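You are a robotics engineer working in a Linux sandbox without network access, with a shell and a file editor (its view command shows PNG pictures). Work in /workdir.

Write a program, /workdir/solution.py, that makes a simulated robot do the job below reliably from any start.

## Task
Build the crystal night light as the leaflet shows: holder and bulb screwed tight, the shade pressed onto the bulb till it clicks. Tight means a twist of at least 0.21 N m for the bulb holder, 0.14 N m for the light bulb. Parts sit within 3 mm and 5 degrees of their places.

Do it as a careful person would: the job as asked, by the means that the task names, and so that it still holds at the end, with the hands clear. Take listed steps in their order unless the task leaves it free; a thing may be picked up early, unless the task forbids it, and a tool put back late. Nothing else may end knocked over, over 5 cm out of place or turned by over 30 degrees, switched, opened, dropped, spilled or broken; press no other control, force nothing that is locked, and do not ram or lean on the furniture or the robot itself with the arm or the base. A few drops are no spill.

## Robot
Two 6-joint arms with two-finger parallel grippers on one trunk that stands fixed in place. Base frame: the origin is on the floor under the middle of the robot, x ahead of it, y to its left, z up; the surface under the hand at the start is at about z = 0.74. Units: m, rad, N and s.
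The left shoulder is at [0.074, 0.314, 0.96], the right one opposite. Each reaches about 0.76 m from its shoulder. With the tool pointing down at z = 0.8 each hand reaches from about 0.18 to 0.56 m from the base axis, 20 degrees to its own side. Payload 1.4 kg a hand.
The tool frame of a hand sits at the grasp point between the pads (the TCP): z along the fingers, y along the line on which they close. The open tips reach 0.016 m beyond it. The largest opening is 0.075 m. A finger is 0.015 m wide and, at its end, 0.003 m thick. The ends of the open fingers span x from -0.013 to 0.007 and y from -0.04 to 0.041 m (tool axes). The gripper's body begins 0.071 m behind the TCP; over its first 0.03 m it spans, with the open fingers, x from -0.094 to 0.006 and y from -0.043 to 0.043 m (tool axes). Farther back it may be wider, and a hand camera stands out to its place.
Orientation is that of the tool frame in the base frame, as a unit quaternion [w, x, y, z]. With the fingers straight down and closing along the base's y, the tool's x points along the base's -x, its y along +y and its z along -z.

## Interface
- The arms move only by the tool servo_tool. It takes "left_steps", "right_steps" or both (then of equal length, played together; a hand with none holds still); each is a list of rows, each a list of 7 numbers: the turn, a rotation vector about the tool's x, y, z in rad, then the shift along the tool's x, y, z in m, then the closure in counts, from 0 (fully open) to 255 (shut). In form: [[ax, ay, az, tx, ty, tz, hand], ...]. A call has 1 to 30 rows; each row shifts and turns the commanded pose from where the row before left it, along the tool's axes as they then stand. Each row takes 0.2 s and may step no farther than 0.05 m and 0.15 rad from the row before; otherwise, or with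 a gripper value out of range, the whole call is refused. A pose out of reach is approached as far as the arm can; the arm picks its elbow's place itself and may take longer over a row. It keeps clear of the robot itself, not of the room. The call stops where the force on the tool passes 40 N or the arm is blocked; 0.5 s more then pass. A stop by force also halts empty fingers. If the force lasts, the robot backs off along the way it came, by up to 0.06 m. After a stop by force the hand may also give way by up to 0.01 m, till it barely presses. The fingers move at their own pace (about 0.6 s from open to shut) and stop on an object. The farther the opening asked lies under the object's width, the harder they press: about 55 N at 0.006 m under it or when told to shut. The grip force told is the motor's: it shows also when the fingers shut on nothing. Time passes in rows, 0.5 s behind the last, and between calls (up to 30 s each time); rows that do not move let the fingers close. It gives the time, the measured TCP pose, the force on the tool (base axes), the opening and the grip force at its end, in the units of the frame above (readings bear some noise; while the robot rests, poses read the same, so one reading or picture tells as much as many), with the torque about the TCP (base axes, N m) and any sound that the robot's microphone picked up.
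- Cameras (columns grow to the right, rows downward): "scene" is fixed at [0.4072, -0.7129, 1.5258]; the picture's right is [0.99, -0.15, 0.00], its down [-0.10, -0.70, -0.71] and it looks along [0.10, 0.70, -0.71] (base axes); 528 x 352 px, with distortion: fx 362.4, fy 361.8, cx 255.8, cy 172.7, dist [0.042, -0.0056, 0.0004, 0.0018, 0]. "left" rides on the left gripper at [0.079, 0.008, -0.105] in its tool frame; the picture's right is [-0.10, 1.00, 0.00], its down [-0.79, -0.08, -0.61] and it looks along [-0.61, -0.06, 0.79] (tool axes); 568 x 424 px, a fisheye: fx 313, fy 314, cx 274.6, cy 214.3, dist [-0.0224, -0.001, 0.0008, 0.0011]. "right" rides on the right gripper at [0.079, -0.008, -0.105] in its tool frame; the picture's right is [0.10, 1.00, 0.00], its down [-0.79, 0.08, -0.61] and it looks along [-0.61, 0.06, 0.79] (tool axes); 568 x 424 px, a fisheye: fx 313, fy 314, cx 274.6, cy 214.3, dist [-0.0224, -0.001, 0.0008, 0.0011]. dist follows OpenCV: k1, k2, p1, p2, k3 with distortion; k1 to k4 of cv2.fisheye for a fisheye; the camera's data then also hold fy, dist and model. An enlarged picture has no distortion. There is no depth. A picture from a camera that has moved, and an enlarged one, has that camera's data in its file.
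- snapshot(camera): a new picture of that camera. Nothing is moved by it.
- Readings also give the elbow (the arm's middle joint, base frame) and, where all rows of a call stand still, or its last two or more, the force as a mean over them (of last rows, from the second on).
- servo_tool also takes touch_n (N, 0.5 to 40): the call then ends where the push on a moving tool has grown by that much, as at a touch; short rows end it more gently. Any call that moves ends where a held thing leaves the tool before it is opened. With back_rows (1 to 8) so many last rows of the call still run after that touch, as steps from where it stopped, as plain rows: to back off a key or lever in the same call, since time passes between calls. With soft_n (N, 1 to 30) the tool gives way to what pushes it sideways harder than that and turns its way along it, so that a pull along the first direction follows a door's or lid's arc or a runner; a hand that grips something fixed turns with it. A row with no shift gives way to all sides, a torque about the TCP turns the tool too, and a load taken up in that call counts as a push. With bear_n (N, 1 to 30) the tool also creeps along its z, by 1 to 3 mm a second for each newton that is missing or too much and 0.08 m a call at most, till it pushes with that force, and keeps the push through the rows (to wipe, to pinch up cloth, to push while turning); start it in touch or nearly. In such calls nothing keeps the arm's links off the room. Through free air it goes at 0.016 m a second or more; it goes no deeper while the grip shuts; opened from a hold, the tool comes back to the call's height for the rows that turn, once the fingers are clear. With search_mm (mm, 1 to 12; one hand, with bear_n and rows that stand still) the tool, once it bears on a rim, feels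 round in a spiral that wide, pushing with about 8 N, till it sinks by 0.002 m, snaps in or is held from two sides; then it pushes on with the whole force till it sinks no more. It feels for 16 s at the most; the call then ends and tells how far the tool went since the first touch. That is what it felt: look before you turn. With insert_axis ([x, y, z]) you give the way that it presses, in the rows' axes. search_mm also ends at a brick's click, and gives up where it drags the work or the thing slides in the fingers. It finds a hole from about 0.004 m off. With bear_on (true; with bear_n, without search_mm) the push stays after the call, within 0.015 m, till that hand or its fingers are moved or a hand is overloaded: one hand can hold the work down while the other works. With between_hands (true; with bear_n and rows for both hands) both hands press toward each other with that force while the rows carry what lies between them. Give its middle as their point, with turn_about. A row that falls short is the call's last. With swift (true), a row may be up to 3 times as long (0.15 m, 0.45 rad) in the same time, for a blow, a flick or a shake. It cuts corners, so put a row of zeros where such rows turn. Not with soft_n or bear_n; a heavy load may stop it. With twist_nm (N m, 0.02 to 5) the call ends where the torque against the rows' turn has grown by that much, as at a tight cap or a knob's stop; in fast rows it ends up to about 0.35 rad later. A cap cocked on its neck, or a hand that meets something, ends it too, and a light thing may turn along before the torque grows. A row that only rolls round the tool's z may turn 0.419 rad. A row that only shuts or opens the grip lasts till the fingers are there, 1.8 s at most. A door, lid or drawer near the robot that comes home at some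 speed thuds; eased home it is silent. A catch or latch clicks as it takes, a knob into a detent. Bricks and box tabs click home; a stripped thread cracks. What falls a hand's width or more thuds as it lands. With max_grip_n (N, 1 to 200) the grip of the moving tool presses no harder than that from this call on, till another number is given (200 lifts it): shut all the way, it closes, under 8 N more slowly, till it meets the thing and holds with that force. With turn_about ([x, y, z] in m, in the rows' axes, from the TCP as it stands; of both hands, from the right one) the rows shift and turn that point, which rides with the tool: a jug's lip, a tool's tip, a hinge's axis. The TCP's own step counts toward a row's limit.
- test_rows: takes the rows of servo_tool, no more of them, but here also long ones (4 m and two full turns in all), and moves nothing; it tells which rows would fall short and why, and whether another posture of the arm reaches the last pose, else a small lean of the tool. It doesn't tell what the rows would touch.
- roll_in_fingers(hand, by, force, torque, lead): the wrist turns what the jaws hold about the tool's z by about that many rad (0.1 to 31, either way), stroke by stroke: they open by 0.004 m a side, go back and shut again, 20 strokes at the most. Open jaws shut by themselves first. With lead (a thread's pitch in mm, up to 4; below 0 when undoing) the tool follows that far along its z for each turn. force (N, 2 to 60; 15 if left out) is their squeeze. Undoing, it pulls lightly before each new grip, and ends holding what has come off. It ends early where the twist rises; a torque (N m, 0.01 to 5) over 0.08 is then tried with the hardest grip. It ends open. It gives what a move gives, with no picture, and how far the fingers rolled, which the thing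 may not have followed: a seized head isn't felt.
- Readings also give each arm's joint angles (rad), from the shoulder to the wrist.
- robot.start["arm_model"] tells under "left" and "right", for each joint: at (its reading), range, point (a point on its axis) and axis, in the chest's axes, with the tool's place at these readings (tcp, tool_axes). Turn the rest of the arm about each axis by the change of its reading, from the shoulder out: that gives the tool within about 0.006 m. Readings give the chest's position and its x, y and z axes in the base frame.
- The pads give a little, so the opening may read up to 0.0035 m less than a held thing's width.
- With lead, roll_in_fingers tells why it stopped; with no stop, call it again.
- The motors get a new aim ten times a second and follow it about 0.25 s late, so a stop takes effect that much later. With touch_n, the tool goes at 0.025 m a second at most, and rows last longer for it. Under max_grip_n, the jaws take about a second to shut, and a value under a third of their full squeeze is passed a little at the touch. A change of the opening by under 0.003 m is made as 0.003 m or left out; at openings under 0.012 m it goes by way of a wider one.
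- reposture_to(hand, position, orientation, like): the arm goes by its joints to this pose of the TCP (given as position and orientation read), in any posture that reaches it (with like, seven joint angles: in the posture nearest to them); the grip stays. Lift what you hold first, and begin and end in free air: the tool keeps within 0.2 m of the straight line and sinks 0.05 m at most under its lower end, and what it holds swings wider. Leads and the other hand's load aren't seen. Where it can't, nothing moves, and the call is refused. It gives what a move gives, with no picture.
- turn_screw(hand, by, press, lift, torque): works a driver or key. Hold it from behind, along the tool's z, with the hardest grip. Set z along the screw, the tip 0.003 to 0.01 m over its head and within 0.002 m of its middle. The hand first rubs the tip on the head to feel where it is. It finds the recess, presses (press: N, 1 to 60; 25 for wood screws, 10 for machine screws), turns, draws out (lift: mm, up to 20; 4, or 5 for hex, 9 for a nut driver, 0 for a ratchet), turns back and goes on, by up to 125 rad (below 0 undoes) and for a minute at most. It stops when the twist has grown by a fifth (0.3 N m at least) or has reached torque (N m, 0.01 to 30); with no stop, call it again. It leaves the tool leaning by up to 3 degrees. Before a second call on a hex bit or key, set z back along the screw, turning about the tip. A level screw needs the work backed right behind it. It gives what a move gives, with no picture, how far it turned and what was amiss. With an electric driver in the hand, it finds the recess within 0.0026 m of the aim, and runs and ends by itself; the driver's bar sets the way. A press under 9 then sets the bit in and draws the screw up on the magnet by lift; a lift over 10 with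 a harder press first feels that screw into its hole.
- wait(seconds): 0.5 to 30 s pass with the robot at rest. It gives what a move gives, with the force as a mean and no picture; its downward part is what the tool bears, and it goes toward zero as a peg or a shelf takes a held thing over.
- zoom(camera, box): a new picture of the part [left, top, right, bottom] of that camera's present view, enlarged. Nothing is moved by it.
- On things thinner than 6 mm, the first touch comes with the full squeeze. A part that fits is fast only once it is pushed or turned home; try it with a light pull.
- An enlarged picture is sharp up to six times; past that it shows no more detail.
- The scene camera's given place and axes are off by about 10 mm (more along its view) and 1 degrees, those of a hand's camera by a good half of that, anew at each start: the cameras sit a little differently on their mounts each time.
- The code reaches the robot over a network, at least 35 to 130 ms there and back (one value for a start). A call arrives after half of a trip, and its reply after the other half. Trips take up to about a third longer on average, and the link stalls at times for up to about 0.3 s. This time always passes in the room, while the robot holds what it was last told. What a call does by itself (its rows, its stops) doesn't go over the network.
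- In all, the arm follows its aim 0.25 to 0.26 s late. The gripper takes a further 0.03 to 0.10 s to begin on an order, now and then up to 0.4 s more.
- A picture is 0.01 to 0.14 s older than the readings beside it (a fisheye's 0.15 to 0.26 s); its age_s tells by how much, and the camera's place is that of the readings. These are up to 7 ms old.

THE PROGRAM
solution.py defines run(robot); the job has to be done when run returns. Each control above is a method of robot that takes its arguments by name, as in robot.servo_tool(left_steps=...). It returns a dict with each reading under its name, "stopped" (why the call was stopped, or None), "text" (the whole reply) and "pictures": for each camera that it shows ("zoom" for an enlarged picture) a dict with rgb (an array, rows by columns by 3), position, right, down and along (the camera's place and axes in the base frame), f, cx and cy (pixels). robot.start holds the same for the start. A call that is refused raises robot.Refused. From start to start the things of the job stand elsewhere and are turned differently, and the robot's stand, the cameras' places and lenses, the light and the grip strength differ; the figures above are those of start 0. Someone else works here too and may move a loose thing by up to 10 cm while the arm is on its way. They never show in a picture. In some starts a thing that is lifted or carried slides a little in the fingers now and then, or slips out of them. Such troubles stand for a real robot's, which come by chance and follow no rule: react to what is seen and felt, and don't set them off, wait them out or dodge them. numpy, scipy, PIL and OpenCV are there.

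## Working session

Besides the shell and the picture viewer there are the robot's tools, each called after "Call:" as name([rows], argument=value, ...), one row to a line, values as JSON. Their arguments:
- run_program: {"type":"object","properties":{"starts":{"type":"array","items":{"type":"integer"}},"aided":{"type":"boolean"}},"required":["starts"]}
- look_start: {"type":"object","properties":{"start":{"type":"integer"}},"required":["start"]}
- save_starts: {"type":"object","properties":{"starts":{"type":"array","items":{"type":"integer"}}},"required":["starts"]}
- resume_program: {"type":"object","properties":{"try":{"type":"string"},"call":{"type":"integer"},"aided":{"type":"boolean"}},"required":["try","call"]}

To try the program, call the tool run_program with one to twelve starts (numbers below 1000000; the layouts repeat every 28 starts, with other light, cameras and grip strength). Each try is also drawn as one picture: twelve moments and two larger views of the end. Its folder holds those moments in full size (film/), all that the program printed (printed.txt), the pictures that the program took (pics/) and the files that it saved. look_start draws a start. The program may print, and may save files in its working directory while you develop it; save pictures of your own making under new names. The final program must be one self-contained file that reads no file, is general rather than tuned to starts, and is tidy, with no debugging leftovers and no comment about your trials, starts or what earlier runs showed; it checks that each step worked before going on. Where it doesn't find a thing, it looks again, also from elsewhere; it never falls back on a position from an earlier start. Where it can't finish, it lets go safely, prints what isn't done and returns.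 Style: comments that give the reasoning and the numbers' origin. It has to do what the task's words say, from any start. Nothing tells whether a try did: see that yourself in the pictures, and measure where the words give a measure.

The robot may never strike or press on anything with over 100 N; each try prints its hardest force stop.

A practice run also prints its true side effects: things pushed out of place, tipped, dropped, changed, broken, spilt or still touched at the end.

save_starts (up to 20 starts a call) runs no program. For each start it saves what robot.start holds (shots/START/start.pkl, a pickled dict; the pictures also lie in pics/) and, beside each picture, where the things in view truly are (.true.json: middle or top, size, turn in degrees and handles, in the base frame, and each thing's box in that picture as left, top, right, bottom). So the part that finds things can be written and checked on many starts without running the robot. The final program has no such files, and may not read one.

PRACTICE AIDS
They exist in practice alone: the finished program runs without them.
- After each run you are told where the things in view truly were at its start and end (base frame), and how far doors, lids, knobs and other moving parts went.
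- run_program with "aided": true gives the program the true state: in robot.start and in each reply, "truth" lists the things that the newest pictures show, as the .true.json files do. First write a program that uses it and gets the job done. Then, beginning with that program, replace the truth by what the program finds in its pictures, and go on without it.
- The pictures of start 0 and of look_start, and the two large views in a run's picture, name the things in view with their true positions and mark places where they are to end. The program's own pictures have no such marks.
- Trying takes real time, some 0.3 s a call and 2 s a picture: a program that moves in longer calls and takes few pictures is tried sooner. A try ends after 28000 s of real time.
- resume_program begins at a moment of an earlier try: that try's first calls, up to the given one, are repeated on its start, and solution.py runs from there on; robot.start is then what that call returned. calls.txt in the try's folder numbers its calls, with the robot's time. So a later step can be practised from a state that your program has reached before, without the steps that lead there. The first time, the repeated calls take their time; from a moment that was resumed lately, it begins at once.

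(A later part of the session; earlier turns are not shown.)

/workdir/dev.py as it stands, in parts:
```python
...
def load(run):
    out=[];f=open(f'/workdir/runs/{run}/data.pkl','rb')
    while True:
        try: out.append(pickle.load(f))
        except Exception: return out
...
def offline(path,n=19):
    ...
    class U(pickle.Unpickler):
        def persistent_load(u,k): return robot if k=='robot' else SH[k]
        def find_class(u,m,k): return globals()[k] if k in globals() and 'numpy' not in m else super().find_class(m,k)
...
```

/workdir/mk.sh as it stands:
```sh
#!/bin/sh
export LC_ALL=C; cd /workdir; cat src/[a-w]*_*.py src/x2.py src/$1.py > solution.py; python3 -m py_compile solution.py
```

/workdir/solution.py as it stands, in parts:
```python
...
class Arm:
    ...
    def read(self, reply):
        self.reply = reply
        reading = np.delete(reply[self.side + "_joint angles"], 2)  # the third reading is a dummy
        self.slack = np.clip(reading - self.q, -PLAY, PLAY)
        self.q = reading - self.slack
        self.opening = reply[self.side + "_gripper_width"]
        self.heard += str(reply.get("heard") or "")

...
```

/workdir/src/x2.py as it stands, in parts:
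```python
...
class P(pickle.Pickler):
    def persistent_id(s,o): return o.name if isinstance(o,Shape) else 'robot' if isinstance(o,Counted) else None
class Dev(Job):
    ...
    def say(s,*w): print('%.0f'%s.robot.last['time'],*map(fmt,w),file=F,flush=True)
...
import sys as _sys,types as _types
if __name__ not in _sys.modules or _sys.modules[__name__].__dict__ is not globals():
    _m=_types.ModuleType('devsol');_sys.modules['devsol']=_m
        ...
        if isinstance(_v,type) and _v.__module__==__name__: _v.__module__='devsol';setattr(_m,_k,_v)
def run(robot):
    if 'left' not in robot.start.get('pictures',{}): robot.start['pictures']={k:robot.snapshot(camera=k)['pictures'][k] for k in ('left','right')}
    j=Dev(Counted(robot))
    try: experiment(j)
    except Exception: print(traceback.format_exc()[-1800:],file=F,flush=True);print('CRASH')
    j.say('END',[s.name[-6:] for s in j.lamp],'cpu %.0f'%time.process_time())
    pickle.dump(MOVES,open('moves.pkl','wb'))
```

Call:
run_program(starts=[84,85,86,87,88,89,90,91,92,93,94,95], aided=true)

```text
start 84: the program ran to its end; ended at 0 s after 0 calls; force stops 0; side effects: none; picture: runs/038_start84/film.png
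truly, at the start (base frame, m): night light foot middle [0.462, 0.001, 0.838], turned -28.0 degrees; bronze collar middle [0.309, 0.271, 0.746], turned 84.0 degrees; large crystal ball middle [0.505, 0.295, 0.769], turned 93.0 degrees; brass bead middle [0.348, 0.17, 0.75], turned -96.0 degrees; small crystal ball middle [0.567, 0.428, 0.758], turned 89.0 degrees; drip dish middle [0.594, 0.269, 0.759], turned 88.0 degrees; candle sleeve middle [0.459, 0.206, 0.767], turned 9.0 degrees; bulb holder middle [0.406, -0.357, 0.763], turned 60.0 degrees; light bulb middle [0.481, -0.183, 0.756], turned -77.0 degrees; small lampshade middle [0.529, -0.346, 0.795], turned -84.0 degrees; crystal ball board middle [0.495, 0.247, 0.749], turned -96.0 degrees; lampshade board middle [0.458, -0.345, 0.751], turned -97.0 degrees
truly, at the end (base frame, m): night light foot middle [0.462, 0.001, 0.838], turned -28.0 degrees; bronze collar middle [0.309, 0.271, 0.746], turned 84.0 degrees; large crystal ball middle [0.505, 0.295, 0.769], turned 93.0 degrees; brass bead middle [0.348, 0.17, 0.75], turned -96.0 degrees; small crystal ball middle [0.567, 0.428, 0.758], turned 89.0 degrees; drip dish middle [0.594, 0.269, 0.759], turned 88.0 degrees; candle sleeve middle [0.459, 0.206, 0.767], turned 9.0 degrees; bulb holder middle [0.406, -0.357, 0.763], turned 60.0 degrees; light bulb middle [0.481, -0.183, 0.756], turned -77.0 degrees; small lampshade middle [0.529, -0.346, 0.795], turned -84.0 degrees; crystal ball board middle [0.495, 0.247, 0.749], turned -96.0 degrees; lampshade board middle [0.458, -0.345, 0.751], turned -97.0 degrees
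CRASH

start 85: the program ran to its end; ended at 0 s after 0 calls; force stops 0; side effects: none; picture: runs/038_start85/film.png
truly, at the start (base frame, m): night light foot middle [0.539, -0.05, 0.838], turned 137.0 degrees; bronze collar middle [0.324, 0.243, 0.754], turned -90.0 degrees; large crystal ball middle [0.372, -0.007, 0.763], turned 33.0 degrees; brass bead middle [0.4, 0.336, 0.754], turned -117.0 degrees; small crystal ball middle [0.468, 0.14, 0.764], turned -120.0 degrees; drip dish middle [0.485, 0.334, 0.759], turned 4.0 degrees; candle sleeve middle [0.614, 0.254, 0.751], turned -99.0 degrees; bulb holder middle [0.324, -0.19, 0.763], turned 150.0 degrees; light bulb middle [0.308, -0.43, 0.756], turned 36.0 degrees; small lampshade middle [0.446, -0.339, 0.795], turned -51.0 degrees; crystal ball board middle [0.451, 0.225, 0.749], turned -98.0 degrees; lampshade board middle [0.423, -0.306, 0.751], turned -103.0 degrees; folded blue t-shirt middle [0.465, -0.76, 0.771], turned -89.0 degrees; folded blue t-shirt middle [0.475, -0.756, 0.75], turned -91.0 degrees
truly, at the end (base frame, m): night light foot middle [0.539, -0.05, 0.838], turned 137.0 degrees; bronze collar middle [0.324, 0.243, 0.754], turned -90.0 degrees; large crystal ball middle [0.372, -0.007, 0.763], turned 33.0 degrees; brass bead middle [0.4, 0.336, 0.754], turned -117.0 degrees; small crystal ball middle [0.468, 0.14, 0.764], turned -120.0 degrees; drip dish middle [0.485, 0.334, 0.759], turned 4.0 degrees; candle sleeve middle [0.614, 0.254, 0.751], turned -99.0 degrees; bulb holder middle [0.324, -0.19, 0.763], turned 150.0 degrees; light bulb middle [0.308, -0.43, 0.756], turned 36.0 degrees; small lampshade middle [0.446, -0.339, 0.795], turned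 -51.0 degrees; crystal ball board middle [0.451, 0.225, 0.749], turned -98.0 degrees; lampshade board middle [0.423, -0.306, 0.751], turned -103.0 degrees; folded blue t-shirt middle [0.465, -0.76, 0.771], turned -89.0 degrees; folded blue t-shirt middle [0.475, -0.756, 0.75], turned -91.0 degrees
CRASH

start 86: the program ran to its end; ended at 0 s after 0 calls; force stops 0; side effects: none; picture: runs/038_start86/film.png
truly, at the start (base frame, m): night light foot middle [0.456, 0.031, 0.838], turned -136.0 degrees; bronze collar middle [0.511, 0.411, 0.751], turned 48.0 degrees; large crystal ball middle [0.387, 0.209, 0.769], turned -176.0 degrees; brass bead middle [0.279, 0.359, 0.754], turned -163.0 degrees; small crystal ball middle [0.514, 0.24, 0.764], turned 0.0 degrees; drip dish middle [0.342, 0.411, 0.759], turned 62.0 degrees; candle sleeve middle [0.303, 0.319, 0.767], turned -35.0 degrees; bulb holder middle [0.396, -0.114, 0.763], turned -58.0 degrees; light bulb middle [0.327, -0.314, 0.764], turned 14.0 degrees; small lampshade middle [0.504, -0.167, 0.793], turned 178.0 degrees; crystal ball board middle [0.397, 0.303, 0.749], turned -74.0 degrees; lampshade board middle [0.377, -0.223, 0.751], turned -105.0 degrees; night light leaflet middle [0.691, -0.062, 0.873], turned -89.0 degrees
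truly, at the end (base frame, m): night light foot middle [0.456, 0.031, 0.838], turned -136.0 degrees; bronze collar middle [0.511, 0.411, 0.751], turned 48.0 degrees; large crystal ball middle [0.387, 0.209, 0.769], turned -176.0 degrees; brass bead middle [0.279, 0.359, 0.754], turned -163.0 degrees; small crystal ball middle [0.514, 0.24, 0.764], turned 0.0 degrees; drip dish middle [0.342, 0.411, 0.759], turned 62.0 degrees; candle sleeve middle [0.303, 0.319, 0.767], turned -35.0 degrees; bulb holder middle [0.396, -0.114, 0.763], turned -58.0 degrees; light bulb middle [0.327, -0.314, 0.764], turned 14.0 degrees; small lampshade middle [0.504, -0.167, 0.793], turned 178.0 degrees; crystal ball board middle [0.397, 0.303, 0.749], turned -74.0 degrees; lampshade board middle [0.377, -0.223, 0.751], turned -105.0 degrees; night light leaflet middle [0.691, -0.062, 0.873], turned -89.0 degrees
CRASH

start 87: the program ran to its end; ended at 0 s after 0 calls; force stops 0; side effects: none; picture: runs/038_start87/film.png
truly, at the start (base frame, m): night light foot middle [0.609, -0.047, 0.838], turned 150.0 degrees; bronze collar middle [0.614, 0.348, 0.754], turned -160.0 degrees; large crystal ball middle [0.389, 0.314, 0.769], turned -118.0 degrees; brass bead middle [0.526, 0.118, 0.746], turned -21.0 degrees; small crystal ball middle [0.379, 0.254, 0.764], turned -10.0 degrees; drip dish middle [0.64, 0.192, 0.757], turned 72.0 degrees; candle sleeve middle [0.527, 0.373, 0.767], turned -43.0 degrees; bulb holder middle [0.399, -0.29, 0.763], turned -33.0 degrees; light bulb middle [0.42, -0.422, 0.764], turned 64.0 degrees; small lampshade middle [0.594, -0.289, 0.795], turned 50.0 degrees; lampshade board middle [0.517, -0.319, 0.751],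 turned -92.0 degrees; crystal ball board middle [0.515, 0.29, 0.749], turned -99.0 degrees
truly, at the end (base frame, m): night light foot middle [0.609, -0.047, 0.838], turned 150.0 degrees; bronze collar middle [0.614, 0.348, 0.754], turned -160.0 degrees; large crystal ball middle [0.389, 0.314, 0.769], turned -118.0 degrees; brass bead middle [0.526, 0.118, 0.746], turned -21.0 degrees; small crystal ball middle [0.379, 0.254, 0.764], turned -10.0 degrees; drip dish middle [0.64, 0.192, 0.757], turned 72.0 degrees; candle sleeve middle [0.527, 0.373, 0.767], turned -43.0 degrees; bulb holder middle [0.399, -0.29, 0.763], turned -33.0 degrees; light bulb middle [0.42, -0.422, 0.764], turned 64.0 degrees; small lampshade middle [0.594, -0.289, 0.795], turned 50.0 degrees; lampshade board middle [0.517, -0.319, 0.751], turned -92.0 degrees; crystal ball board middle [0.515, 0.29, 0.749], turned -99.0 degrees
CRASH

start 88: the program ran to its end; ended at 0 s after 0 calls; force stops 0; side effects: none; picture: runs/038_start88/film.png
truly, at the start (base frame, m): night light foot middle [0.47, 0.04, 0.838], turned 76.0 degrees; bronze collar middle [0.477, 0.427, 0.753], turned -126.0 degrees; large crystal ball middle [0.364, 0.453, 0.769], turned 14.0 degrees; brass bead middle [0.27, 0.211, 0.746], turned 66.0 degrees; small crystal ball middle [0.302, 0.296, 0.764], turned -133.0 degrees; drip dish middle [0.291, 0.37, 0.759], turned -92.0 degrees; candle sleeve middle [0.316, 0.222, 0.751], turned -3.0 degrees; bulb holder middle [0.216, -0.317, 0.755], turned 134.0 degrees; light bulb middle [0.218, -0.153, 0.761], turned 92.0 degrees; small lampshade middle [0.399, -0.266, 0.795], turned 106.0 degrees; crystal ball board middle [0.341,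 0.368, 0.749], turned -92.0 degrees; lampshade board middle [0.367, -0.184, 0.751], turned -78.0 degrees; folded blue t-shirt middle [0.365, -0.66, 0.771], turned -89.0 degrees; folded blue t-shirt middle [0.375, -0.655, 0.75], turned -91.0 degrees
truly, at the end (base frame, m): night light foot middle [0.47, 0.04, 0.838], turned 76.0 degrees; bronze collar middle [0.477, 0.427, 0.753], turned -126.0 degrees; large crystal ball middle [0.364, 0.453, 0.769], turned 14.0 degrees; brass bead middle [0.27, 0.211, 0.746], turned 66.0 degrees; small crystal ball middle [0.302, 0.296, 0.764], turned -133.0 degrees; drip dish middle [0.291, 0.37, 0.759], turned -92.0 degrees; candle sleeve middle [0.316, 0.222, 0.751], turned -3.0 degrees; bulb holder middle [0.216, -0.317, 0.755], turned 134.0 degrees; light bulb middle [0.218, -0.153, 0.761], turned 92.0 degrees; small lampshade middle [0.399, -0.266, 0.795], turned 106.0 degrees; crystal ball board middle [0.341, 0.368, 0.749], turned -92.0 degrees; lampshade board middle [0.367, -0.184, 0.751], turned -78.0 degrees; folded blue t-shirt middle [0.365, -0.66, 0.771], turned -89.0 degrees; folded blue t-shirt middle [0.375, -0.655, 0.75], turned -91.0 degrees
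CRASH

start 89: the program ran to its end; ended at 0 s after 0 calls; force stops 0; side effects: none; picture: runs/038_start89/film.png
truly, at the start (base frame, m): night light foot middle [0.426, 0.094, 0.838], turned 46.0 degrees; bronze collar middle [0.524, 0.394, 0.754], turned -17.0 degrees; large crystal ball middle [0.447, 0.344, 0.769], turned -70.0 degrees; brass bead middle [0.293, 0.43, 0.754], turned -107.0 degrees; small crystal ball middle [0.48, 0.259, 0.764], turned 177.0 degrees; drip dish middle [0.26, 0.224, 0.755], turned 35.0 degrees; candle sleeve middle [0.384, 0.426, 0.767], turned 55.0 degrees; bulb holder middle [0.319, -0.328, 0.763], turned 21.0 degrees; light bulb middle [0.273, -0.223, 0.764], turned -134.0 degrees; small lampshade middle [0.414, -0.114, 0.795], turned -111.0 degrees; lampshade board middle [0.375, -0.213, 0.751], turned -83.0 degrees; crystal ball board middle [0.4, 0.344, 0.749], turned -88.0 degrees
truly, at the end (base frame, m): night light foot middle [0.426, 0.094, 0.838], turned 46.0 degrees; bronze collar middle [0.524, 0.394, 0.754], turned -17.0 degrees; large crystal ball middle [0.447, 0.344, 0.769], turned -70.0 degrees; brass bead middle [0.293, 0.43, 0.754], turned -107.0 degrees; small crystal ball middle [0.48, 0.259, 0.764], turned 177.0 degrees; drip dish middle [0.26, 0.224, 0.755], turned 35.0 degrees; candle sleeve middle [0.384, 0.426, 0.767], turned 55.0 degrees; bulb holder middle [0.319, -0.328, 0.763], turned 21.0 degrees; light bulb middle [0.273, -0.223, 0.764], turned -134.0 degrees; small lampshade middle [0.414, -0.114, 0.795], turned -111.0 degrees; lampshade board middle [0.375, -0.213, 0.751], turned -83.0 degrees; crystal ball board middle [0.4, 0.344, 0.749], turned -88.0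 degrees
CRASH

start 90: the program ran to its end; ended at 0 s after 0 calls; force stops 0; side effects: none; picture: runs/038_start90/film.png
truly, at the start (base frame, m): night light foot middle [0.414, 0.052, 0.838], turned -141.0 degrees; bronze collar middle [0.234, 0.376, 0.753], turned -5.0 degrees; large crystal ball middle [0.387, 0.303, 0.769], turned -88.0 degrees; brass bead middle [0.244, 0.471, 0.75], turned 40.0 degrees; small crystal ball middle [0.481, 0.273, 0.764], turned 20.0 degrees; drip dish middle [0.316, 0.343, 0.759], turned -93.0 degrees; candle sleeve middle [0.362, 0.228, 0.767], turned 143.0 degrees; bulb holder middle [0.285, -0.35, 0.755], turned 178.0 degrees; light bulb middle [0.21, -0.229, 0.763], turned 159.0 degrees; small lampshade middle [0.39, -0.279, 0.795], turned -168.0 degrees; crystal ball board middle [0.366, 0.341, 0.749], turned -93.0 degrees; lampshade board middle [0.322, -0.19, 0.751], turned -77.0 degrees; night light leaflet middle [0.689, 0.156, 0.873], turned -74.0 degrees
truly, at the end (base frame, m): night light foot middle [0.414, 0.052, 0.838], turned -141.0 degrees; bronze collar middle [0.234, 0.376, 0.753], turned -5.0 degrees; large crystal ball middle [0.387, 0.303, 0.769], turned -88.0 degrees; brass bead middle [0.244, 0.471, 0.75], turned 40.0 degrees; small crystal ball middle [0.481, 0.273, 0.764], turned 20.0 degrees; drip dish middle [0.316, 0.343, 0.759], turned -93.0 degrees; candle sleeve middle [0.362, 0.228, 0.767], turned 143.0 degrees; bulb holder middle [0.285, -0.35, 0.755], turned 178.0 degrees; light bulb middle [0.21, -0.229, 0.763], turned 159.0 degrees; small lampshade middle [0.39, -0.279, 0.795], turned -168.0 degrees; crystal ball board middle [0.366, 0.341, 0.749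], turned -93.0 degrees; lampshade board middle [0.322, -0.19, 0.751], turned -77.0 degrees; night light leaflet middle [0.689, 0.156, 0.873], turned -74.0 degrees
CRASH

start 91: the program ran to its end; ended at 0 s after 0 calls; force stops 0; side effects: none; picture: runs/038_start91/film.png
truly, at the start (base frame, m): night light foot middle [0.401, 0.144, 0.838], turned -39.0 degrees; bronze collar middle [0.522, 0.265, 0.751], turned -33.0 degrees; large crystal ball middle [0.532, 0.389, 0.769], turned 18.0 degrees; brass bead middle [0.39, 0.456, 0.754], turned -83.0 degrees; small crystal ball middle [0.466, 0.42, 0.764], turned 116.0 degrees; drip dish middle [0.265, 0.291, 0.757], turned 137.0 degrees; candle sleeve middle [0.256, 0.504, 0.759], turned 39.0 degrees; bulb holder middle [0.399, -0.094, 0.763], turned -1.0 degrees; light bulb middle [0.304, -0.207, 0.764], turned 63.0 degrees; small lampshade middle [0.504, -0.234, 0.795], turned 36.0 degrees; crystal ball board middle [0.403, 0.394, 0.749], turned -89.0 degrees; lampshade board middle [0.383, -0.183, 0.751], turned -89.0 degrees
truly, at the end (base frame, m): night light foot middle [0.401, 0.144, 0.838], turned -39.0 degrees; bronze collar middle [0.522, 0.265, 0.751], turned -33.0 degrees; large crystal ball middle [0.532, 0.389, 0.769], turned 18.0 degrees; brass bead middle [0.39, 0.456, 0.754], turned -83.0 degrees; small crystal ball middle [0.466, 0.42, 0.764], turned 116.0 degrees; drip dish middle [0.265, 0.291, 0.757], turned 137.0 degrees; candle sleeve middle [0.256, 0.504, 0.759], turned 39.0 degrees; bulb holder middle [0.399, -0.094, 0.763], turned -1.0 degrees; light bulb middle [0.304, -0.207, 0.764], turned 63.0 degrees; small lampshade middle [0.504, -0.234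, 0.795], turned 36.0 degrees; crystal ball board middle [0.403, 0.394, 0.749], turned -89.0 degrees; lampshade board middle [0.383, -0.183, 0.751], turned -89.0 degrees
CRASH

start 92: the program ran to its end; ended at 0 s after 0 calls; force stops 0; side effects: none; picture: runs/038_start92/film.png
truly, at the start (base frame, m): night light foot middle [0.53, 0.094, 0.838], turned -116.0 degrees; bronze collar middle [0.535, 0.335, 0.754], turned -48.0 degrees; large crystal ball middle [0.451, 0.425, 0.769], turned -22.0 degrees; brass bead middle [0.399, 0.213, 0.754], turned 62.0 degrees; small crystal ball middle [0.368, 0.277, 0.764], turned -73.0 degrees; drip dish middle [0.275, 0.381, 0.757], turned -95.0 degrees; candle sleeve middle [0.541, 0.258, 0.767], turned 160.0 degrees; bulb holder middle [0.282, -0.124, 0.763], turned -94.0 degrees; light bulb middle [0.415, -0.092, 0.764], turned 97.0 degrees; small lampshade middle [0.416, -0.19, 0.795], turned -22.0 degrees; crystal ball board middle [0.416, 0.314, 0.749], turned -87.0 degrees; lampshade board middle [0.39, -0.127, 0.751], turned -95.0 degrees; night light leaflet middle [0.733, 0.088, 0.873], turned -96.0 degrees
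truly, at the end (base frame, m): night light foot middle [0.53, 0.094, 0.838], turned -116.0 degrees; bronze collar middle [0.535, 0.335, 0.754], turned -48.0 degrees; large crystal ball middle [0.451, 0.425, 0.769], turned -22.0 degrees; brass bead middle [0.399, 0.213, 0.754], turned 62.0 degrees; small crystal ball middle [0.368, 0.277, 0.764], turned -73.0 degrees; drip dish middle [0.275, 0.381, 0.757], turned -95.0 degrees; candle sleeve middle [0.541, 0.258, 0.767], turned 160.0 degrees; bulb holder middle [0.282, -0.124, 0.763], turned -94.0 degrees; light bulb middle [0.415, -0.092, 0.764], turned 97.0 degrees; small lampshade middle [0.416, -0.19, 0.795], turned -22.0 degrees; crystal ball board middle [0.416, 0.314, 0.749], turned -87.0 degrees; lampshade board middle [0.39, -0.127, 0.751], turned -95.0 degrees; night light leaflet middle [0.733, 0.088, 0.873], turned -96.0 degrees
CRASH

start 93: the program ran to its end; ended at 0 s after 0 calls; force stops 0; side effects: none; picture: runs/038_start93/film.png
truly, at the start (base frame, m): night light foot middle [0.33, -0.121, 0.838], turned -75.0 degrees; bronze collar middle [0.461, 0.168, 0.754], turned 0.0 degrees; large crystal ball middle [0.457, 0.239, 0.769], turned -45.0 degrees; brass bead middle [0.409, 0.056, 0.746], turned 2.0 degrees; small crystal ball middle [0.27, 0.201, 0.764], turned -24.0 degrees; drip dish middle [0.485, 0.062, 0.753], turned -40.0 degrees; candle sleeve middle [0.432, 0.347, 0.751], turned -178.0 degrees; bulb holder middle [0.236, -0.482, 0.763], turned 166.0 degrees; light bulb middle [0.451, -0.458, 0.764], turned 154.0 degrees; small lampshade middle [0.49, -0.246, 0.791], turned -83.0 degrees; crystal ball board middle [0.344, 0.202, 0.749], turned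 -90.0 degrees; lampshade board middle [0.35, -0.37, 0.751], turned -90.0 degrees; night light leaflet middle [0.703, -0.006, 0.873], turned -87.0 degrees
truly, at the end (base frame, m): night light foot middle [0.33, -0.121, 0.838], turned -75.0 degrees; bronze collar middle [0.461, 0.168, 0.754], turned 0.0 degrees; large crystal ball middle [0.457, 0.239, 0.769], turned -45.0 degrees; brass bead middle [0.409, 0.056, 0.746], turned 2.0 degrees; small crystal ball middle [0.27, 0.201, 0.764], turned -24.0 degrees; drip dish middle [0.485, 0.062, 0.753], turned -40.0 degrees; candle sleeve middle [0.432, 0.347, 0.751], turned -178.0 degrees; bulb holder middle [0.236, -0.482, 0.763], turned 166.0 degrees; light bulb middle [0.451, -0.458, 0.764], turned 154.0 degrees; small lampshade middle [0.49, -0.246, 0.791], turned -83.0 degrees; crystal ball board middle [0.344, 0.202, 0.749], turned -90.0 degrees; lampshade board middle [0.35, -0.37, 0.751], turned -90.0 degrees; night light leaflet middle [0.703, -0.006, 0.873], turned -87.0 degrees
CRASH

start 94: the program ran to its end; ended at 0 s after 0 calls; force stops 0; side effects: none; picture: runs/038_start94/film.png
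truly, at the start (base frame, m): night light foot middle [0.409, -0.141, 0.838], turned -23.0 degrees; bronze collar middle [0.556, 0.257, 0.754], turned 80.0 degrees; large crystal ball middle [0.335, 0.447, 0.761], turned 161.0 degrees; brass bead middle [0.452, 0.098, 0.754], turned 104.0 degrees; small crystal ball middle [0.536, 0.376, 0.756], turned -12.0 degrees; drip dish middle [0.313, 0.204, 0.752], turned -69.0 degrees; candle sleeve middle [0.434, 0.224, 0.767], turned 102.0 degrees; bulb holder middle [0.331, -0.446, 0.763], turned 122.0 degrees; light bulb middle [0.382, -0.365, 0.764], turned -34.0 degrees; small lampshade middle [0.497, -0.439, 0.795], turned -51.0 degrees; lampshade board middle [0.452, -0.371, 0.751], turned -99.0 degrees; crystal ball board middle [0.473, 0.193, 0.749], turned -86.0 degrees
truly, at the end (base frame, m): night light foot middle [0.409, -0.141, 0.838], turned -23.0 degrees; bronze collar middle [0.556, 0.257, 0.754], turned 80.0 degrees; large crystal ball middle [0.335, 0.447, 0.761], turned 161.0 degrees; brass bead middle [0.452, 0.098, 0.754], turned 104.0 degrees; small crystal ball middle [0.536, 0.376, 0.756], turned -12.0 degrees; drip dish middle [0.313, 0.204, 0.752], turned -69.0 degrees; candle sleeve middle [0.434, 0.224, 0.767], turned 102.0 degrees; bulb holder middle [0.331, -0.446, 0.763], turned 122.0 degrees; light bulb middle [0.382, -0.365, 0.764], turned -34.0 degrees; small lampshade middle [0.497, -0.439, 0.795], turned -51.0 degrees; lampshade board middle [0.452, -0.371, 0.751], turned -99.0 degrees; crystal ball board middle [0.473, 0.193, 0.749], turned -86.0 degrees
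CRASH

start 95: the program ran to its end; ended at 0 s after 0 calls; force stops 0; side effects: none; picture: runs/038_start95/film.png
truly, at the start (base frame, m): night light foot middle [0.378, -0.013, 0.838], turned -154.0 degrees; bronze collar middle [0.313, 0.156, 0.752], turned 87.0 degrees; large crystal ball middle [0.38, 0.376, 0.769], turned 69.0 degrees; brass bead middle [0.507, 0.383, 0.754], turned 167.0 degrees; small crystal ball middle [0.501, 0.203, 0.764], turned -78.0 degrees; drip dish middle [0.268, 0.347, 0.759], turned -67.0 degrees; candle sleeve middle [0.26, 0.174, 0.767], turned 7.0 degrees; bulb holder middle [0.344, -0.391, 0.763], turned 24.0 degrees; light bulb middle [0.38, -0.221, 0.764], turned 64.0 degrees; small lampshade middle [0.51, -0.23, 0.794], turned 69.0 degrees; crystal ball board middle [0.382, 0.282, 0.749], turned -90.0 degrees; lampshade board middle [0.386, -0.286, 0.751], turned -96.0 degrees; folded blue t-shirt middle [0.415, -0.71, 0.771], turned -89.0 degrees; folded blue t-shirt middle [0.425, -0.705, 0.75], turned -91.0 degrees; night light leaflet middle [0.722, 0.01, 0.873], turned -93.0 degrees
truly, at the end (base frame, m): night light foot middle [0.378, -0.013, 0.838], turned -154.0 degrees; bronze collar middle [0.313, 0.156, 0.752], turned 87.0 degrees; large crystal ball middle [0.38, 0.376, 0.769], turned 69.0 degrees; brass bead middle [0.507, 0.383, 0.754], turned 167.0 degrees; small crystal ball middle [0.501, 0.203, 0.764], turned -78.0 degrees; drip dish middle [0.268, 0.347, 0.759], turned -67.0 degrees; candle sleeve middle [0.26, 0.174, 0.767], turned 7.0 degrees; bulb holder middle [0.344, -0.391, 0.763], turned 24.0 degrees; light bulb middle [0.38, -0.221, 0.764], turned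 64.0 degrees; small lampshade middle [0.51, -0.23, 0.794], turned 69.0 degrees; crystal ball board middle [0.382, 0.282, 0.749], turned -90.0 degrees; lampshade board middle [0.386, -0.286, 0.751], turned -96.0 degrees; folded blue t-shirt middle [0.415, -0.71, 0.771], turned -89.0 degrees; folded blue t-shirt middle [0.425, -0.705, 0.75], turned -91.0 degrees; night light leaflet middle [0.722, 0.01, 0.873], turned -93.0 degrees
CRASH
```

```bash
cd /workdir && cat runs/038_start84/log.txt | tail -20
```

```text
0 ##### STEP 0 call 0 cpu 0
Traceback (most recent call last):
  File "solution.py", line 2360, in run
    try: experiment(j)
         ~~~~~~~~~~^^^
  File "solution.py", line 2364, in experiment
    def experiment(j): j.build()
                       ~~~~~~~^^
  File "solution.py", line 2284, in build
    self.checkpoint(n)
    ~~~~~~~~~~~~~~~^^^
  File "solution.py", line 2330, in checkpoint
    with open('state%s.pkl'%n,'wb') as f: P(f).dump({k:v for k,v in s.__dict__.items()})
                                          ~~~~~~~~~^^^^^^^^^^^^^^^^^^^^^^^^^^^^^^^^^^^^^
_pickle.PicklingError: Can't pickle <class '<run_path>.Room'>: import of module '<run_path>' failed

0 END ['t foot'] cpu 0
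```

```bash
cd /workdir && python3 - <<'E'
s=open('src/x2.py').read()
s=s.replace("if __name__ not in _sys.modules or _sys.modules[__name__].__dict__ is not globals():","def _register():")
s=s.replace("def run(robot):\n","def run(robot):\n    _register()\n")
s=s.replace("        with open('state%s.pkl'%n,'wb') as f: P(f).dump({k:v for k,v in s.__dict__.items()})","        try:\n            with open('state%s.pkl'%n,'wb') as f: P(f).dump({k:v for k,v in s.__dict__.items()})\n        except Exception as e: s.say('PICKLE',e)")
open('src/x2.py','w').write(s)
E
./mk.sh e0; mkdir -p /tmp/w && cd /tmp/w && python3 - <<'E'
import runpy,pickle
g=runpy.run_path('/workdir/solution.py')
class R:
    class Refused(Exception): pass
    start=pickle.load(open('/workdir/shots/19/start.pkl','rb'))
g['run'](R())
E
tail -8 /tmp/w/log.txt; ls -la /tmp/w
```

```text
CRASH
  File "/workdir/solution.py", line 816, in send
    reply = self.robot.servo_tool(**{self.side + "_steps": rows[i:i + 30]}, **options)
            ^^^^^^^^^^^^^^^^^^^^^
  File "/workdir/solution.py", line 2303, in __getattr__
    f=getattr(s.r,k)
AttributeError: 'R' object has no attribute 'servo_tool'

0 END ['t foot'] cpu 1
total 8096
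drwxr-xr-x 2 agent agent    4096 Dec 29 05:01 .
drwxrwxrwt 5 root  root     4096 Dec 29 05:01 ..
-rw-r--r-- 1 agent agent       0 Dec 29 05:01 data.pkl
-rw-r--r-- 1 agent agent    1862 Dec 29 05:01 log.txt
-rw-r--r-- 1 agent agent     430 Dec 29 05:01 moves.pkl
-rw-r--r-- 1 agent agent 8273521 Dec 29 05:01 state0.pkl
```

```bash
cd /workdir && sed -i "s/return o.name if isinstance(o,Shape) else 'robot' if isinstance(o,Counted) else None/return o.name if isinstance(o,Shape) else 'robot' if isinstance(o,Counted) else 'big' if isinstance(o,np.ndarray) and o.size>50000 else None/; s/return robot if k=='robot' else SH\[k\]/return robot if k=='robot' else SH.get(k)/" src/x2.py dev.py && ./mk.sh e0 && cd /tmp/w && python3 - <<'E'
import runpy,pickle
g=runpy.run_path('/workdir/solution.py')
class R:
    class Refused(Exception): pass
    start=pickle.load(open('/workdir/shots/19/start.pkl','rb'))
g['run'](R())
E
ls -la /tmp/w; df -h /workdir | tail -1; rm -rf /workdir/runs/038_*
```

```text
CRASH
total 28
drwxr-xr-x 2 agent agent 4096 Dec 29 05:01 .
drwxrwxrwt 5 root  root  4096 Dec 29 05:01 ..
-rw-r--r-- 1 agent agent    0 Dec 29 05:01 data.pkl
-rw-r--r-- 1 agent agent 1862 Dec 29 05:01 log.txt
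-rw-r--r-- 1 agent agent  430 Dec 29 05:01 moves.pkl
-rw-r--r-- 1 agent agent 8912 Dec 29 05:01 state0.pkl
/dev/vda        252G  3.2G   78G   4% /
```

Call:
run_program(starts=[84,85,86,88,89,93], aided=true)

```text
start 84: the program ran to its end; ended at 745 s after 537 calls; force stops 0; side effects: lamp bulb is still touched; picture: runs/039_start84/film.png
truly, at the start (base frame, m): night light foot middle [0.462, 0.001, 0.838], turned -28.0 degrees; bronze collar middle [0.309, 0.271, 0.746], turned 84.0 degrees; large crystal ball middle [0.505, 0.295, 0.769], turned 93.0 degrees; brass bead middle [0.348, 0.17, 0.75], turned -96.0 degrees; small crystal ball middle [0.567, 0.428, 0.758], turned 89.0 degrees; drip dish middle [0.594, 0.269, 0.759], turned 88.0 degrees; candle sleeve middle [0.459, 0.206, 0.767], turned 9.0 degrees; bulb holder middle [0.406, -0.357, 0.763], turned 60.0 degrees; light bulb middle [0.481, -0.183, 0.756], turned -77.0 degrees; small lampshade middle [0.529, -0.346, 0.795], turned -84.0 degrees; crystal ball board middle [0.495, 0.247, 0.749], turned -96.0 degrees; lampshade board middle [0.458, -0.345, 0.751], turned -97.0 degrees
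truly, at the end (base frame, m): night light foot middle [0.383, -0.036, 0.838], turned -30.0 degrees; bronze collar middle [0.383, -0.036, 0.77], turned 85.0 degrees; large crystal ball middle [0.383, -0.036, 0.797], turned 47.0 degrees; brass bead middle [0.383, -0.036, 0.824], turned -123.0 degrees; small crystal ball middle [0.383, -0.036, 0.846], turned -3.0 degrees; drip dish middle [0.384, -0.037, 0.874], turned 39.0 degrees; candle sleeve middle [0.383, -0.037, 0.904], turned -33.0 degrees; bulb holder middle [0.383, -0.036, 0.942], turned -158.0 degrees; light bulb middle [0.439, -0.178, 0.789], turned -64.0 degrees; small lampshade middle [0.529, -0.346, 0.795], turned -84.0 degrees; lampshade board middle [0.458, -0.345, 0.751], turned -97.0 degrees; night light leaflet middle [0.817, -0.08, 0.873], turned -76.0 degrees; crystal ball board middle [0.495, 0.248, 0.749], turned -96.0 degrees
Stopped, because the light bulb has turned in the fingers. Not done: screw the light bulb tight; press the shade on.
The hands are not clear, because there is no place to put the light bulb down.

start 85: the program ran to its end; ended at 364 s after 294 calls; force stops 0; side effects: lamp dish is still touched; picture: runs/039_start85/film.png
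truly, at the start (base frame, m): night light foot middle [0.539, -0.05, 0.838], turned 137.0 degrees; bronze collar middle [0.324, 0.243, 0.754], turned -90.0 degrees; large crystal ball middle [0.372, -0.007, 0.763], turned 33.0 degrees; brass bead middle [0.4, 0.336, 0.754], turned -117.0 degrees; small crystal ball middle [0.468, 0.14, 0.764], turned -120.0 degrees; drip dish middle [0.485, 0.334, 0.759], turned 4.0 degrees; candle sleeve middle [0.614, 0.254, 0.751], turned -99.0 degrees; bulb holder middle [0.324, -0.19, 0.763], turned 150.0 degrees; light bulb middle [0.308, -0.43, 0.756], turned 36.0 degrees; small lampshade middle [0.446, -0.339, 0.795], turned -51.0 degrees; crystal ball board middle [0.451, 0.225, 0.749], turned -98.0 degrees; lampshade board middle [0.423, -0.306, 0.751], turned -103.0 degrees; folded blue t-shirt middle [0.465, -0.76, 0.771], turned -89.0 degrees; folded blue t-shirt middle [0.475, -0.756, 0.75], turned -91.0 degrees
truly, at the end (base frame, m): night light foot middle [0.382, -0.1, 0.838], turned 148.0 degrees; bronze collar middle [0.382, -0.1, 0.771], turned -66.0 degrees; large crystal ball middle [0.381, -0.099, 0.798], turned 25.0 degrees; brass bead middle [0.382, -0.099, 0.825], turned 139.0 degrees; small crystal ball middle [0.382, -0.1, 0.847], turned -154.0 degrees; drip dish middle [0.379, -0.096, 0.941], turned -58.0 degrees; candle sleeve middle [0.614, 0.254, 0.751], turned -99.0 degrees; bulb holder middle [0.324, -0.19, 0.763], turned 150.0 degrees; light bulb middle [0.308, -0.43, 0.756], turned 36.0 degrees; small lampshade middle [0.446, -0.339, 0.795], turned -51.0 degrees; lampshade board middle [0.423, -0.306, 0.751], turned -103.0 degrees; crystal ball board middle [0.451, 0.225, 0.749], turned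 -98.0 degrees; night light leaflet middle [0.745, -0.095, 0.873], turned -94.0 degrees; folded blue t-shirt middle [0.465, -0.76, 0.771], turned -89.0 degrees; folded blue t-shirt middle [0.475, -0.756, 0.75], turned -91.0 degrees
Stopped, because there is no place to put the drip dish down. Not done: put the drip dish on the rod; put the candle sleeve on the rod; screw the bulb holder tight; screw the light bulb tight; press the shade on.
The hands are not clear, because there is no place to put the drip dish down.

start 86: the program ran to its end; ended at 1014 s after 704 calls; force stops 0; side effects: none; picture: runs/039_start86/film.png
truly, at the start (base frame, m): night light foot middle [0.456, 0.031, 0.838], turned -136.0 degrees; bronze collar middle [0.511, 0.411, 0.751], turned 48.0 degrees; large crystal ball middle [0.387, 0.209, 0.769], turned -176.0 degrees; brass bead middle [0.279, 0.359, 0.754], turned -163.0 degrees; small crystal ball middle [0.514, 0.24, 0.764], turned 0.0 degrees; drip dish middle [0.342, 0.411, 0.759], turned 62.0 degrees; candle sleeve middle [0.303, 0.319, 0.767], turned -35.0 degrees; bulb holder middle [0.396, -0.114, 0.763], turned -58.0 degrees; light bulb middle [0.327, -0.314, 0.764], turned 14.0 degrees; small lampshade middle [0.504, -0.167, 0.793], turned 178.0 degrees; crystal ball board middle [0.397, 0.303, 0.749], turned -74.0 degrees; lampshade board middle [0.377, -0.223, 0.751], turned -105.0 degrees; night light leaflet middle [0.691, -0.062, 0.873], turned -89.0 degrees
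truly, at the end (base frame, m): light bulb middle [0.343, 0.001, 0.988], turned 106.0 degrees; small lampshade middle [0.504, -0.168, 0.793], turned 179.0 degrees; folded blue t-shirt middle [0.415, -0.66, 0.771], turned -89.0 degrees; folded blue t-shirt middle [0.425, -0.655, 0.75], turned -91.0 degrees; crystal ball board middle [0.397, 0.303, 0.749], turned -74.0 degrees; lampshade board middle [0.376, -0.226, 0.751], turned -105.0 degrees
Stopped, because the light bulb can't be found. Not done: screw the light bulb tight; press the shade on.

start 88: the program ran to its end; ended at 1055 s after 710 calls; force stops 0; side effects: none; picture: runs/039_start88/film.png
truly, at the start (base frame, m): night light foot middle [0.47, 0.04, 0.838], turned 76.0 degrees; bronze collar middle [0.477, 0.427, 0.753], turned -126.0 degrees; large crystal ball middle [0.364, 0.453, 0.769], turned 14.0 degrees; brass bead middle [0.27, 0.211, 0.746], turned 66.0 degrees; small crystal ball middle [0.302, 0.296, 0.764], turned -133.0 degrees; drip dish middle [0.291, 0.37, 0.759], turned -92.0 degrees; candle sleeve middle [0.316, 0.222, 0.751], turned -3.0 degrees; bulb holder middle [0.216, -0.317, 0.755], turned 134.0 degrees; light bulb middle [0.218, -0.153, 0.761], turned 92.0 degrees; small lampshade middle [0.399, -0.266, 0.795], turned 106.0 degrees; crystal ball board middle [0.341, 0.368, 0.749], turned -92.0 degrees; lampshade board middle [0.367, -0.184, 0.751], turned -78.0 degrees; folded blue t-shirt middle [0.365, -0.66, 0.771], turned -89.0 degrees; folded blue t-shirt middle [0.375, -0.655, 0.75], turned -91.0 degrees
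truly, at the end (base frame, m): night light foot middle [0.331, 0.007, 0.838], turned 58.0 degrees; bronze collar middle [0.331, 0.007, 0.77], turned -179.0 degrees; large crystal ball middle [0.331, 0.008, 0.797], turned -91.0 degrees; brass bead middle [0.331, 0.007, 0.824], turned 74.0 degrees; small crystal ball middle [0.331, 0.007, 0.846], turned -136.0 degrees; drip dish middle [0.331, 0.008, 0.874], turned 137.0 degrees; candle sleeve middle [0.331, 0.008, 0.904], turned -72.0 degrees; bulb holder middle [0.331, 0.007, 0.942], turned -151.0 degrees; light bulb middle [0.331, 0.007, 0.98], turned 175.0 degrees; small lampshade middle [0.331, 0.007, 1.006], turned 124.0 degrees; folded blue t-shirt middle [0.365, -0.66, 0.771], turned -89.0 degrees; folded blue t-shirt middle [0.375, -0.655, 0.75], turned -91.0 degrees; crystal ball board middle [0.341, 0.368, 0.749], turned -92.0 degrees; lampshade board middle [0.367, -0.184, 0.751], turned -78.0 degrees

start 89: the program ran to its end; ended at 1149 s after 838 calls; force stops 0; side effects: none; picture: runs/039_start89/film.png
truly, at the start (base frame, m): night light foot middle [0.426, 0.094, 0.838], turned 46.0 degrees; bronze collar middle [0.524, 0.394, 0.754], turned -17.0 degrees; large crystal ball middle [0.447, 0.344, 0.769], turned -70.0 degrees; brass bead middle [0.293, 0.43, 0.754], turned -107.0 degrees; small crystal ball middle [0.48, 0.259, 0.764], turned 177.0 degrees; drip dish middle [0.26, 0.224, 0.755], turned 35.0 degrees; candle sleeve middle [0.384, 0.426, 0.767], turned 55.0 degrees; bulb holder middle [0.319, -0.328, 0.763], turned 21.0 degrees; light bulb middle [0.273, -0.223, 0.764], turned -134.0 degrees; small lampshade middle [0.414, -0.114, 0.795], turned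 -111.0 degrees; lampshade board middle [0.375, -0.213, 0.751], turned -83.0 degrees; crystal ball board middle [0.4, 0.344, 0.749], turned -88.0 degrees
truly, at the end (base frame, m): night light foot middle [0.329, 0.02, 0.838], turned 31.0 degrees; large crystal ball middle [0.329, 0.02, 0.797], turned 175.0 degrees; drip dish middle [0.33, 0.021, 0.874], turned 79.0 degrees; candle sleeve middle [0.329, 0.021, 0.904], turned -24.0 degrees; bulb holder middle [0.329, 0.02, 0.942], turned -163.0 degrees; light bulb middle [0.329, 0.02, 0.988], turned 91.0 degrees; small lampshade middle [0.414, -0.114, 0.795], turned -111.0 degrees; folded blue t-shirt middle [0.415, -0.66, 0.771], turned -89.0 degrees; folded blue t-shirt middle [0.425, -0.656, 0.75], turned -91.0 degrees; crystal ball board middle [0.401, 0.344, 0.749], turned -88.0 degrees; lampshade board middle [0.375, -0.213, 0.751], turned -83.0 degrees
Stopped, because the light bulb can't be found. Not done: screw the light bulb tight; press the shade on.

start 93: the program ran to its end; ended at 383 s after 321 calls; force stops 0; side effects: none; picture: runs/039_start93/film.png
truly, at the start (base frame, m): night light foot middle [0.33, -0.121, 0.838], turned -75.0 degrees; bronze collar middle [0.461, 0.168, 0.754], turned 0.0 degrees; large crystal ball middle [0.457, 0.239, 0.769], turned -45.0 degrees; brass bead middle [0.409, 0.056, 0.746], turned 2.0 degrees; small crystal ball middle [0.27, 0.201, 0.764], turned -24.0 degrees; drip dish middle [0.485, 0.062, 0.753], turned -40.0 degrees; candle sleeve middle [0.432, 0.347, 0.751], turned -178.0 degrees; bulb holder middle [0.236, -0.482, 0.763], turned 166.0 degrees; light bulb middle [0.451, -0.458, 0.764], turned 154.0 degrees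; small lampshade middle [0.49, -0.246, 0.791], turned -83.0 degrees; crystal ball board middle [0.344, 0.202, 0.749], turned -90.0 degrees; lampshade board middle [0.35, -0.37, 0.751], turned -90.0 degrees; night light leaflet middle [0.703, -0.006, 0.873], turned -87.0 degrees
truly, at the end (base frame, m): night light foot middle [0.333, -0.097, 0.838], turned -75.0 degrees; bronze collar middle [0.442, 0.058, 0.748], turned -61.0 degrees; large crystal ball middle [0.458, 0.239, 0.769], turned -45.0 degrees; small crystal ball middle [0.271, 0.201, 0.764], turned -24.0 degrees; drip dish middle [0.484, 0.037, 0.752], turned -73.0 degrees; candle sleeve middle [0.432, 0.347, 0.751], turned -178.0 degrees; bulb holder middle [0.236, -0.482, 0.763], turned 166.0 degrees; light bulb middle [0.451, -0.458, 0.764], turned 154.0 degrees; small lampshade middle [0.49, -0.246, 0.791], turned -83.0 degrees; lampshade board middle [0.35, -0.37, 0.751], turned -90.0 degrees; folded blue t-shirt middle [0.365, -0.81, 0.771], turned -89.0 degrees; folded blue t-shirt middle [0.375, -0.805, 0.75], turned -91.0 degrees; crystal ball board middle [0.345, 0.202, 0.749], turned -90.0 degrees
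Stopped, because the bronze collar can't be found. Not done: put the bronze collar on the rod; put the large crystal ball on the rod; put the brass bead on the rod; put the small crystal ball on the rod; put the drip dish on the rod; put the candle sleeve on the rod; screw the bulb holder tight; screw the light bulb tight; press the shade on.
```

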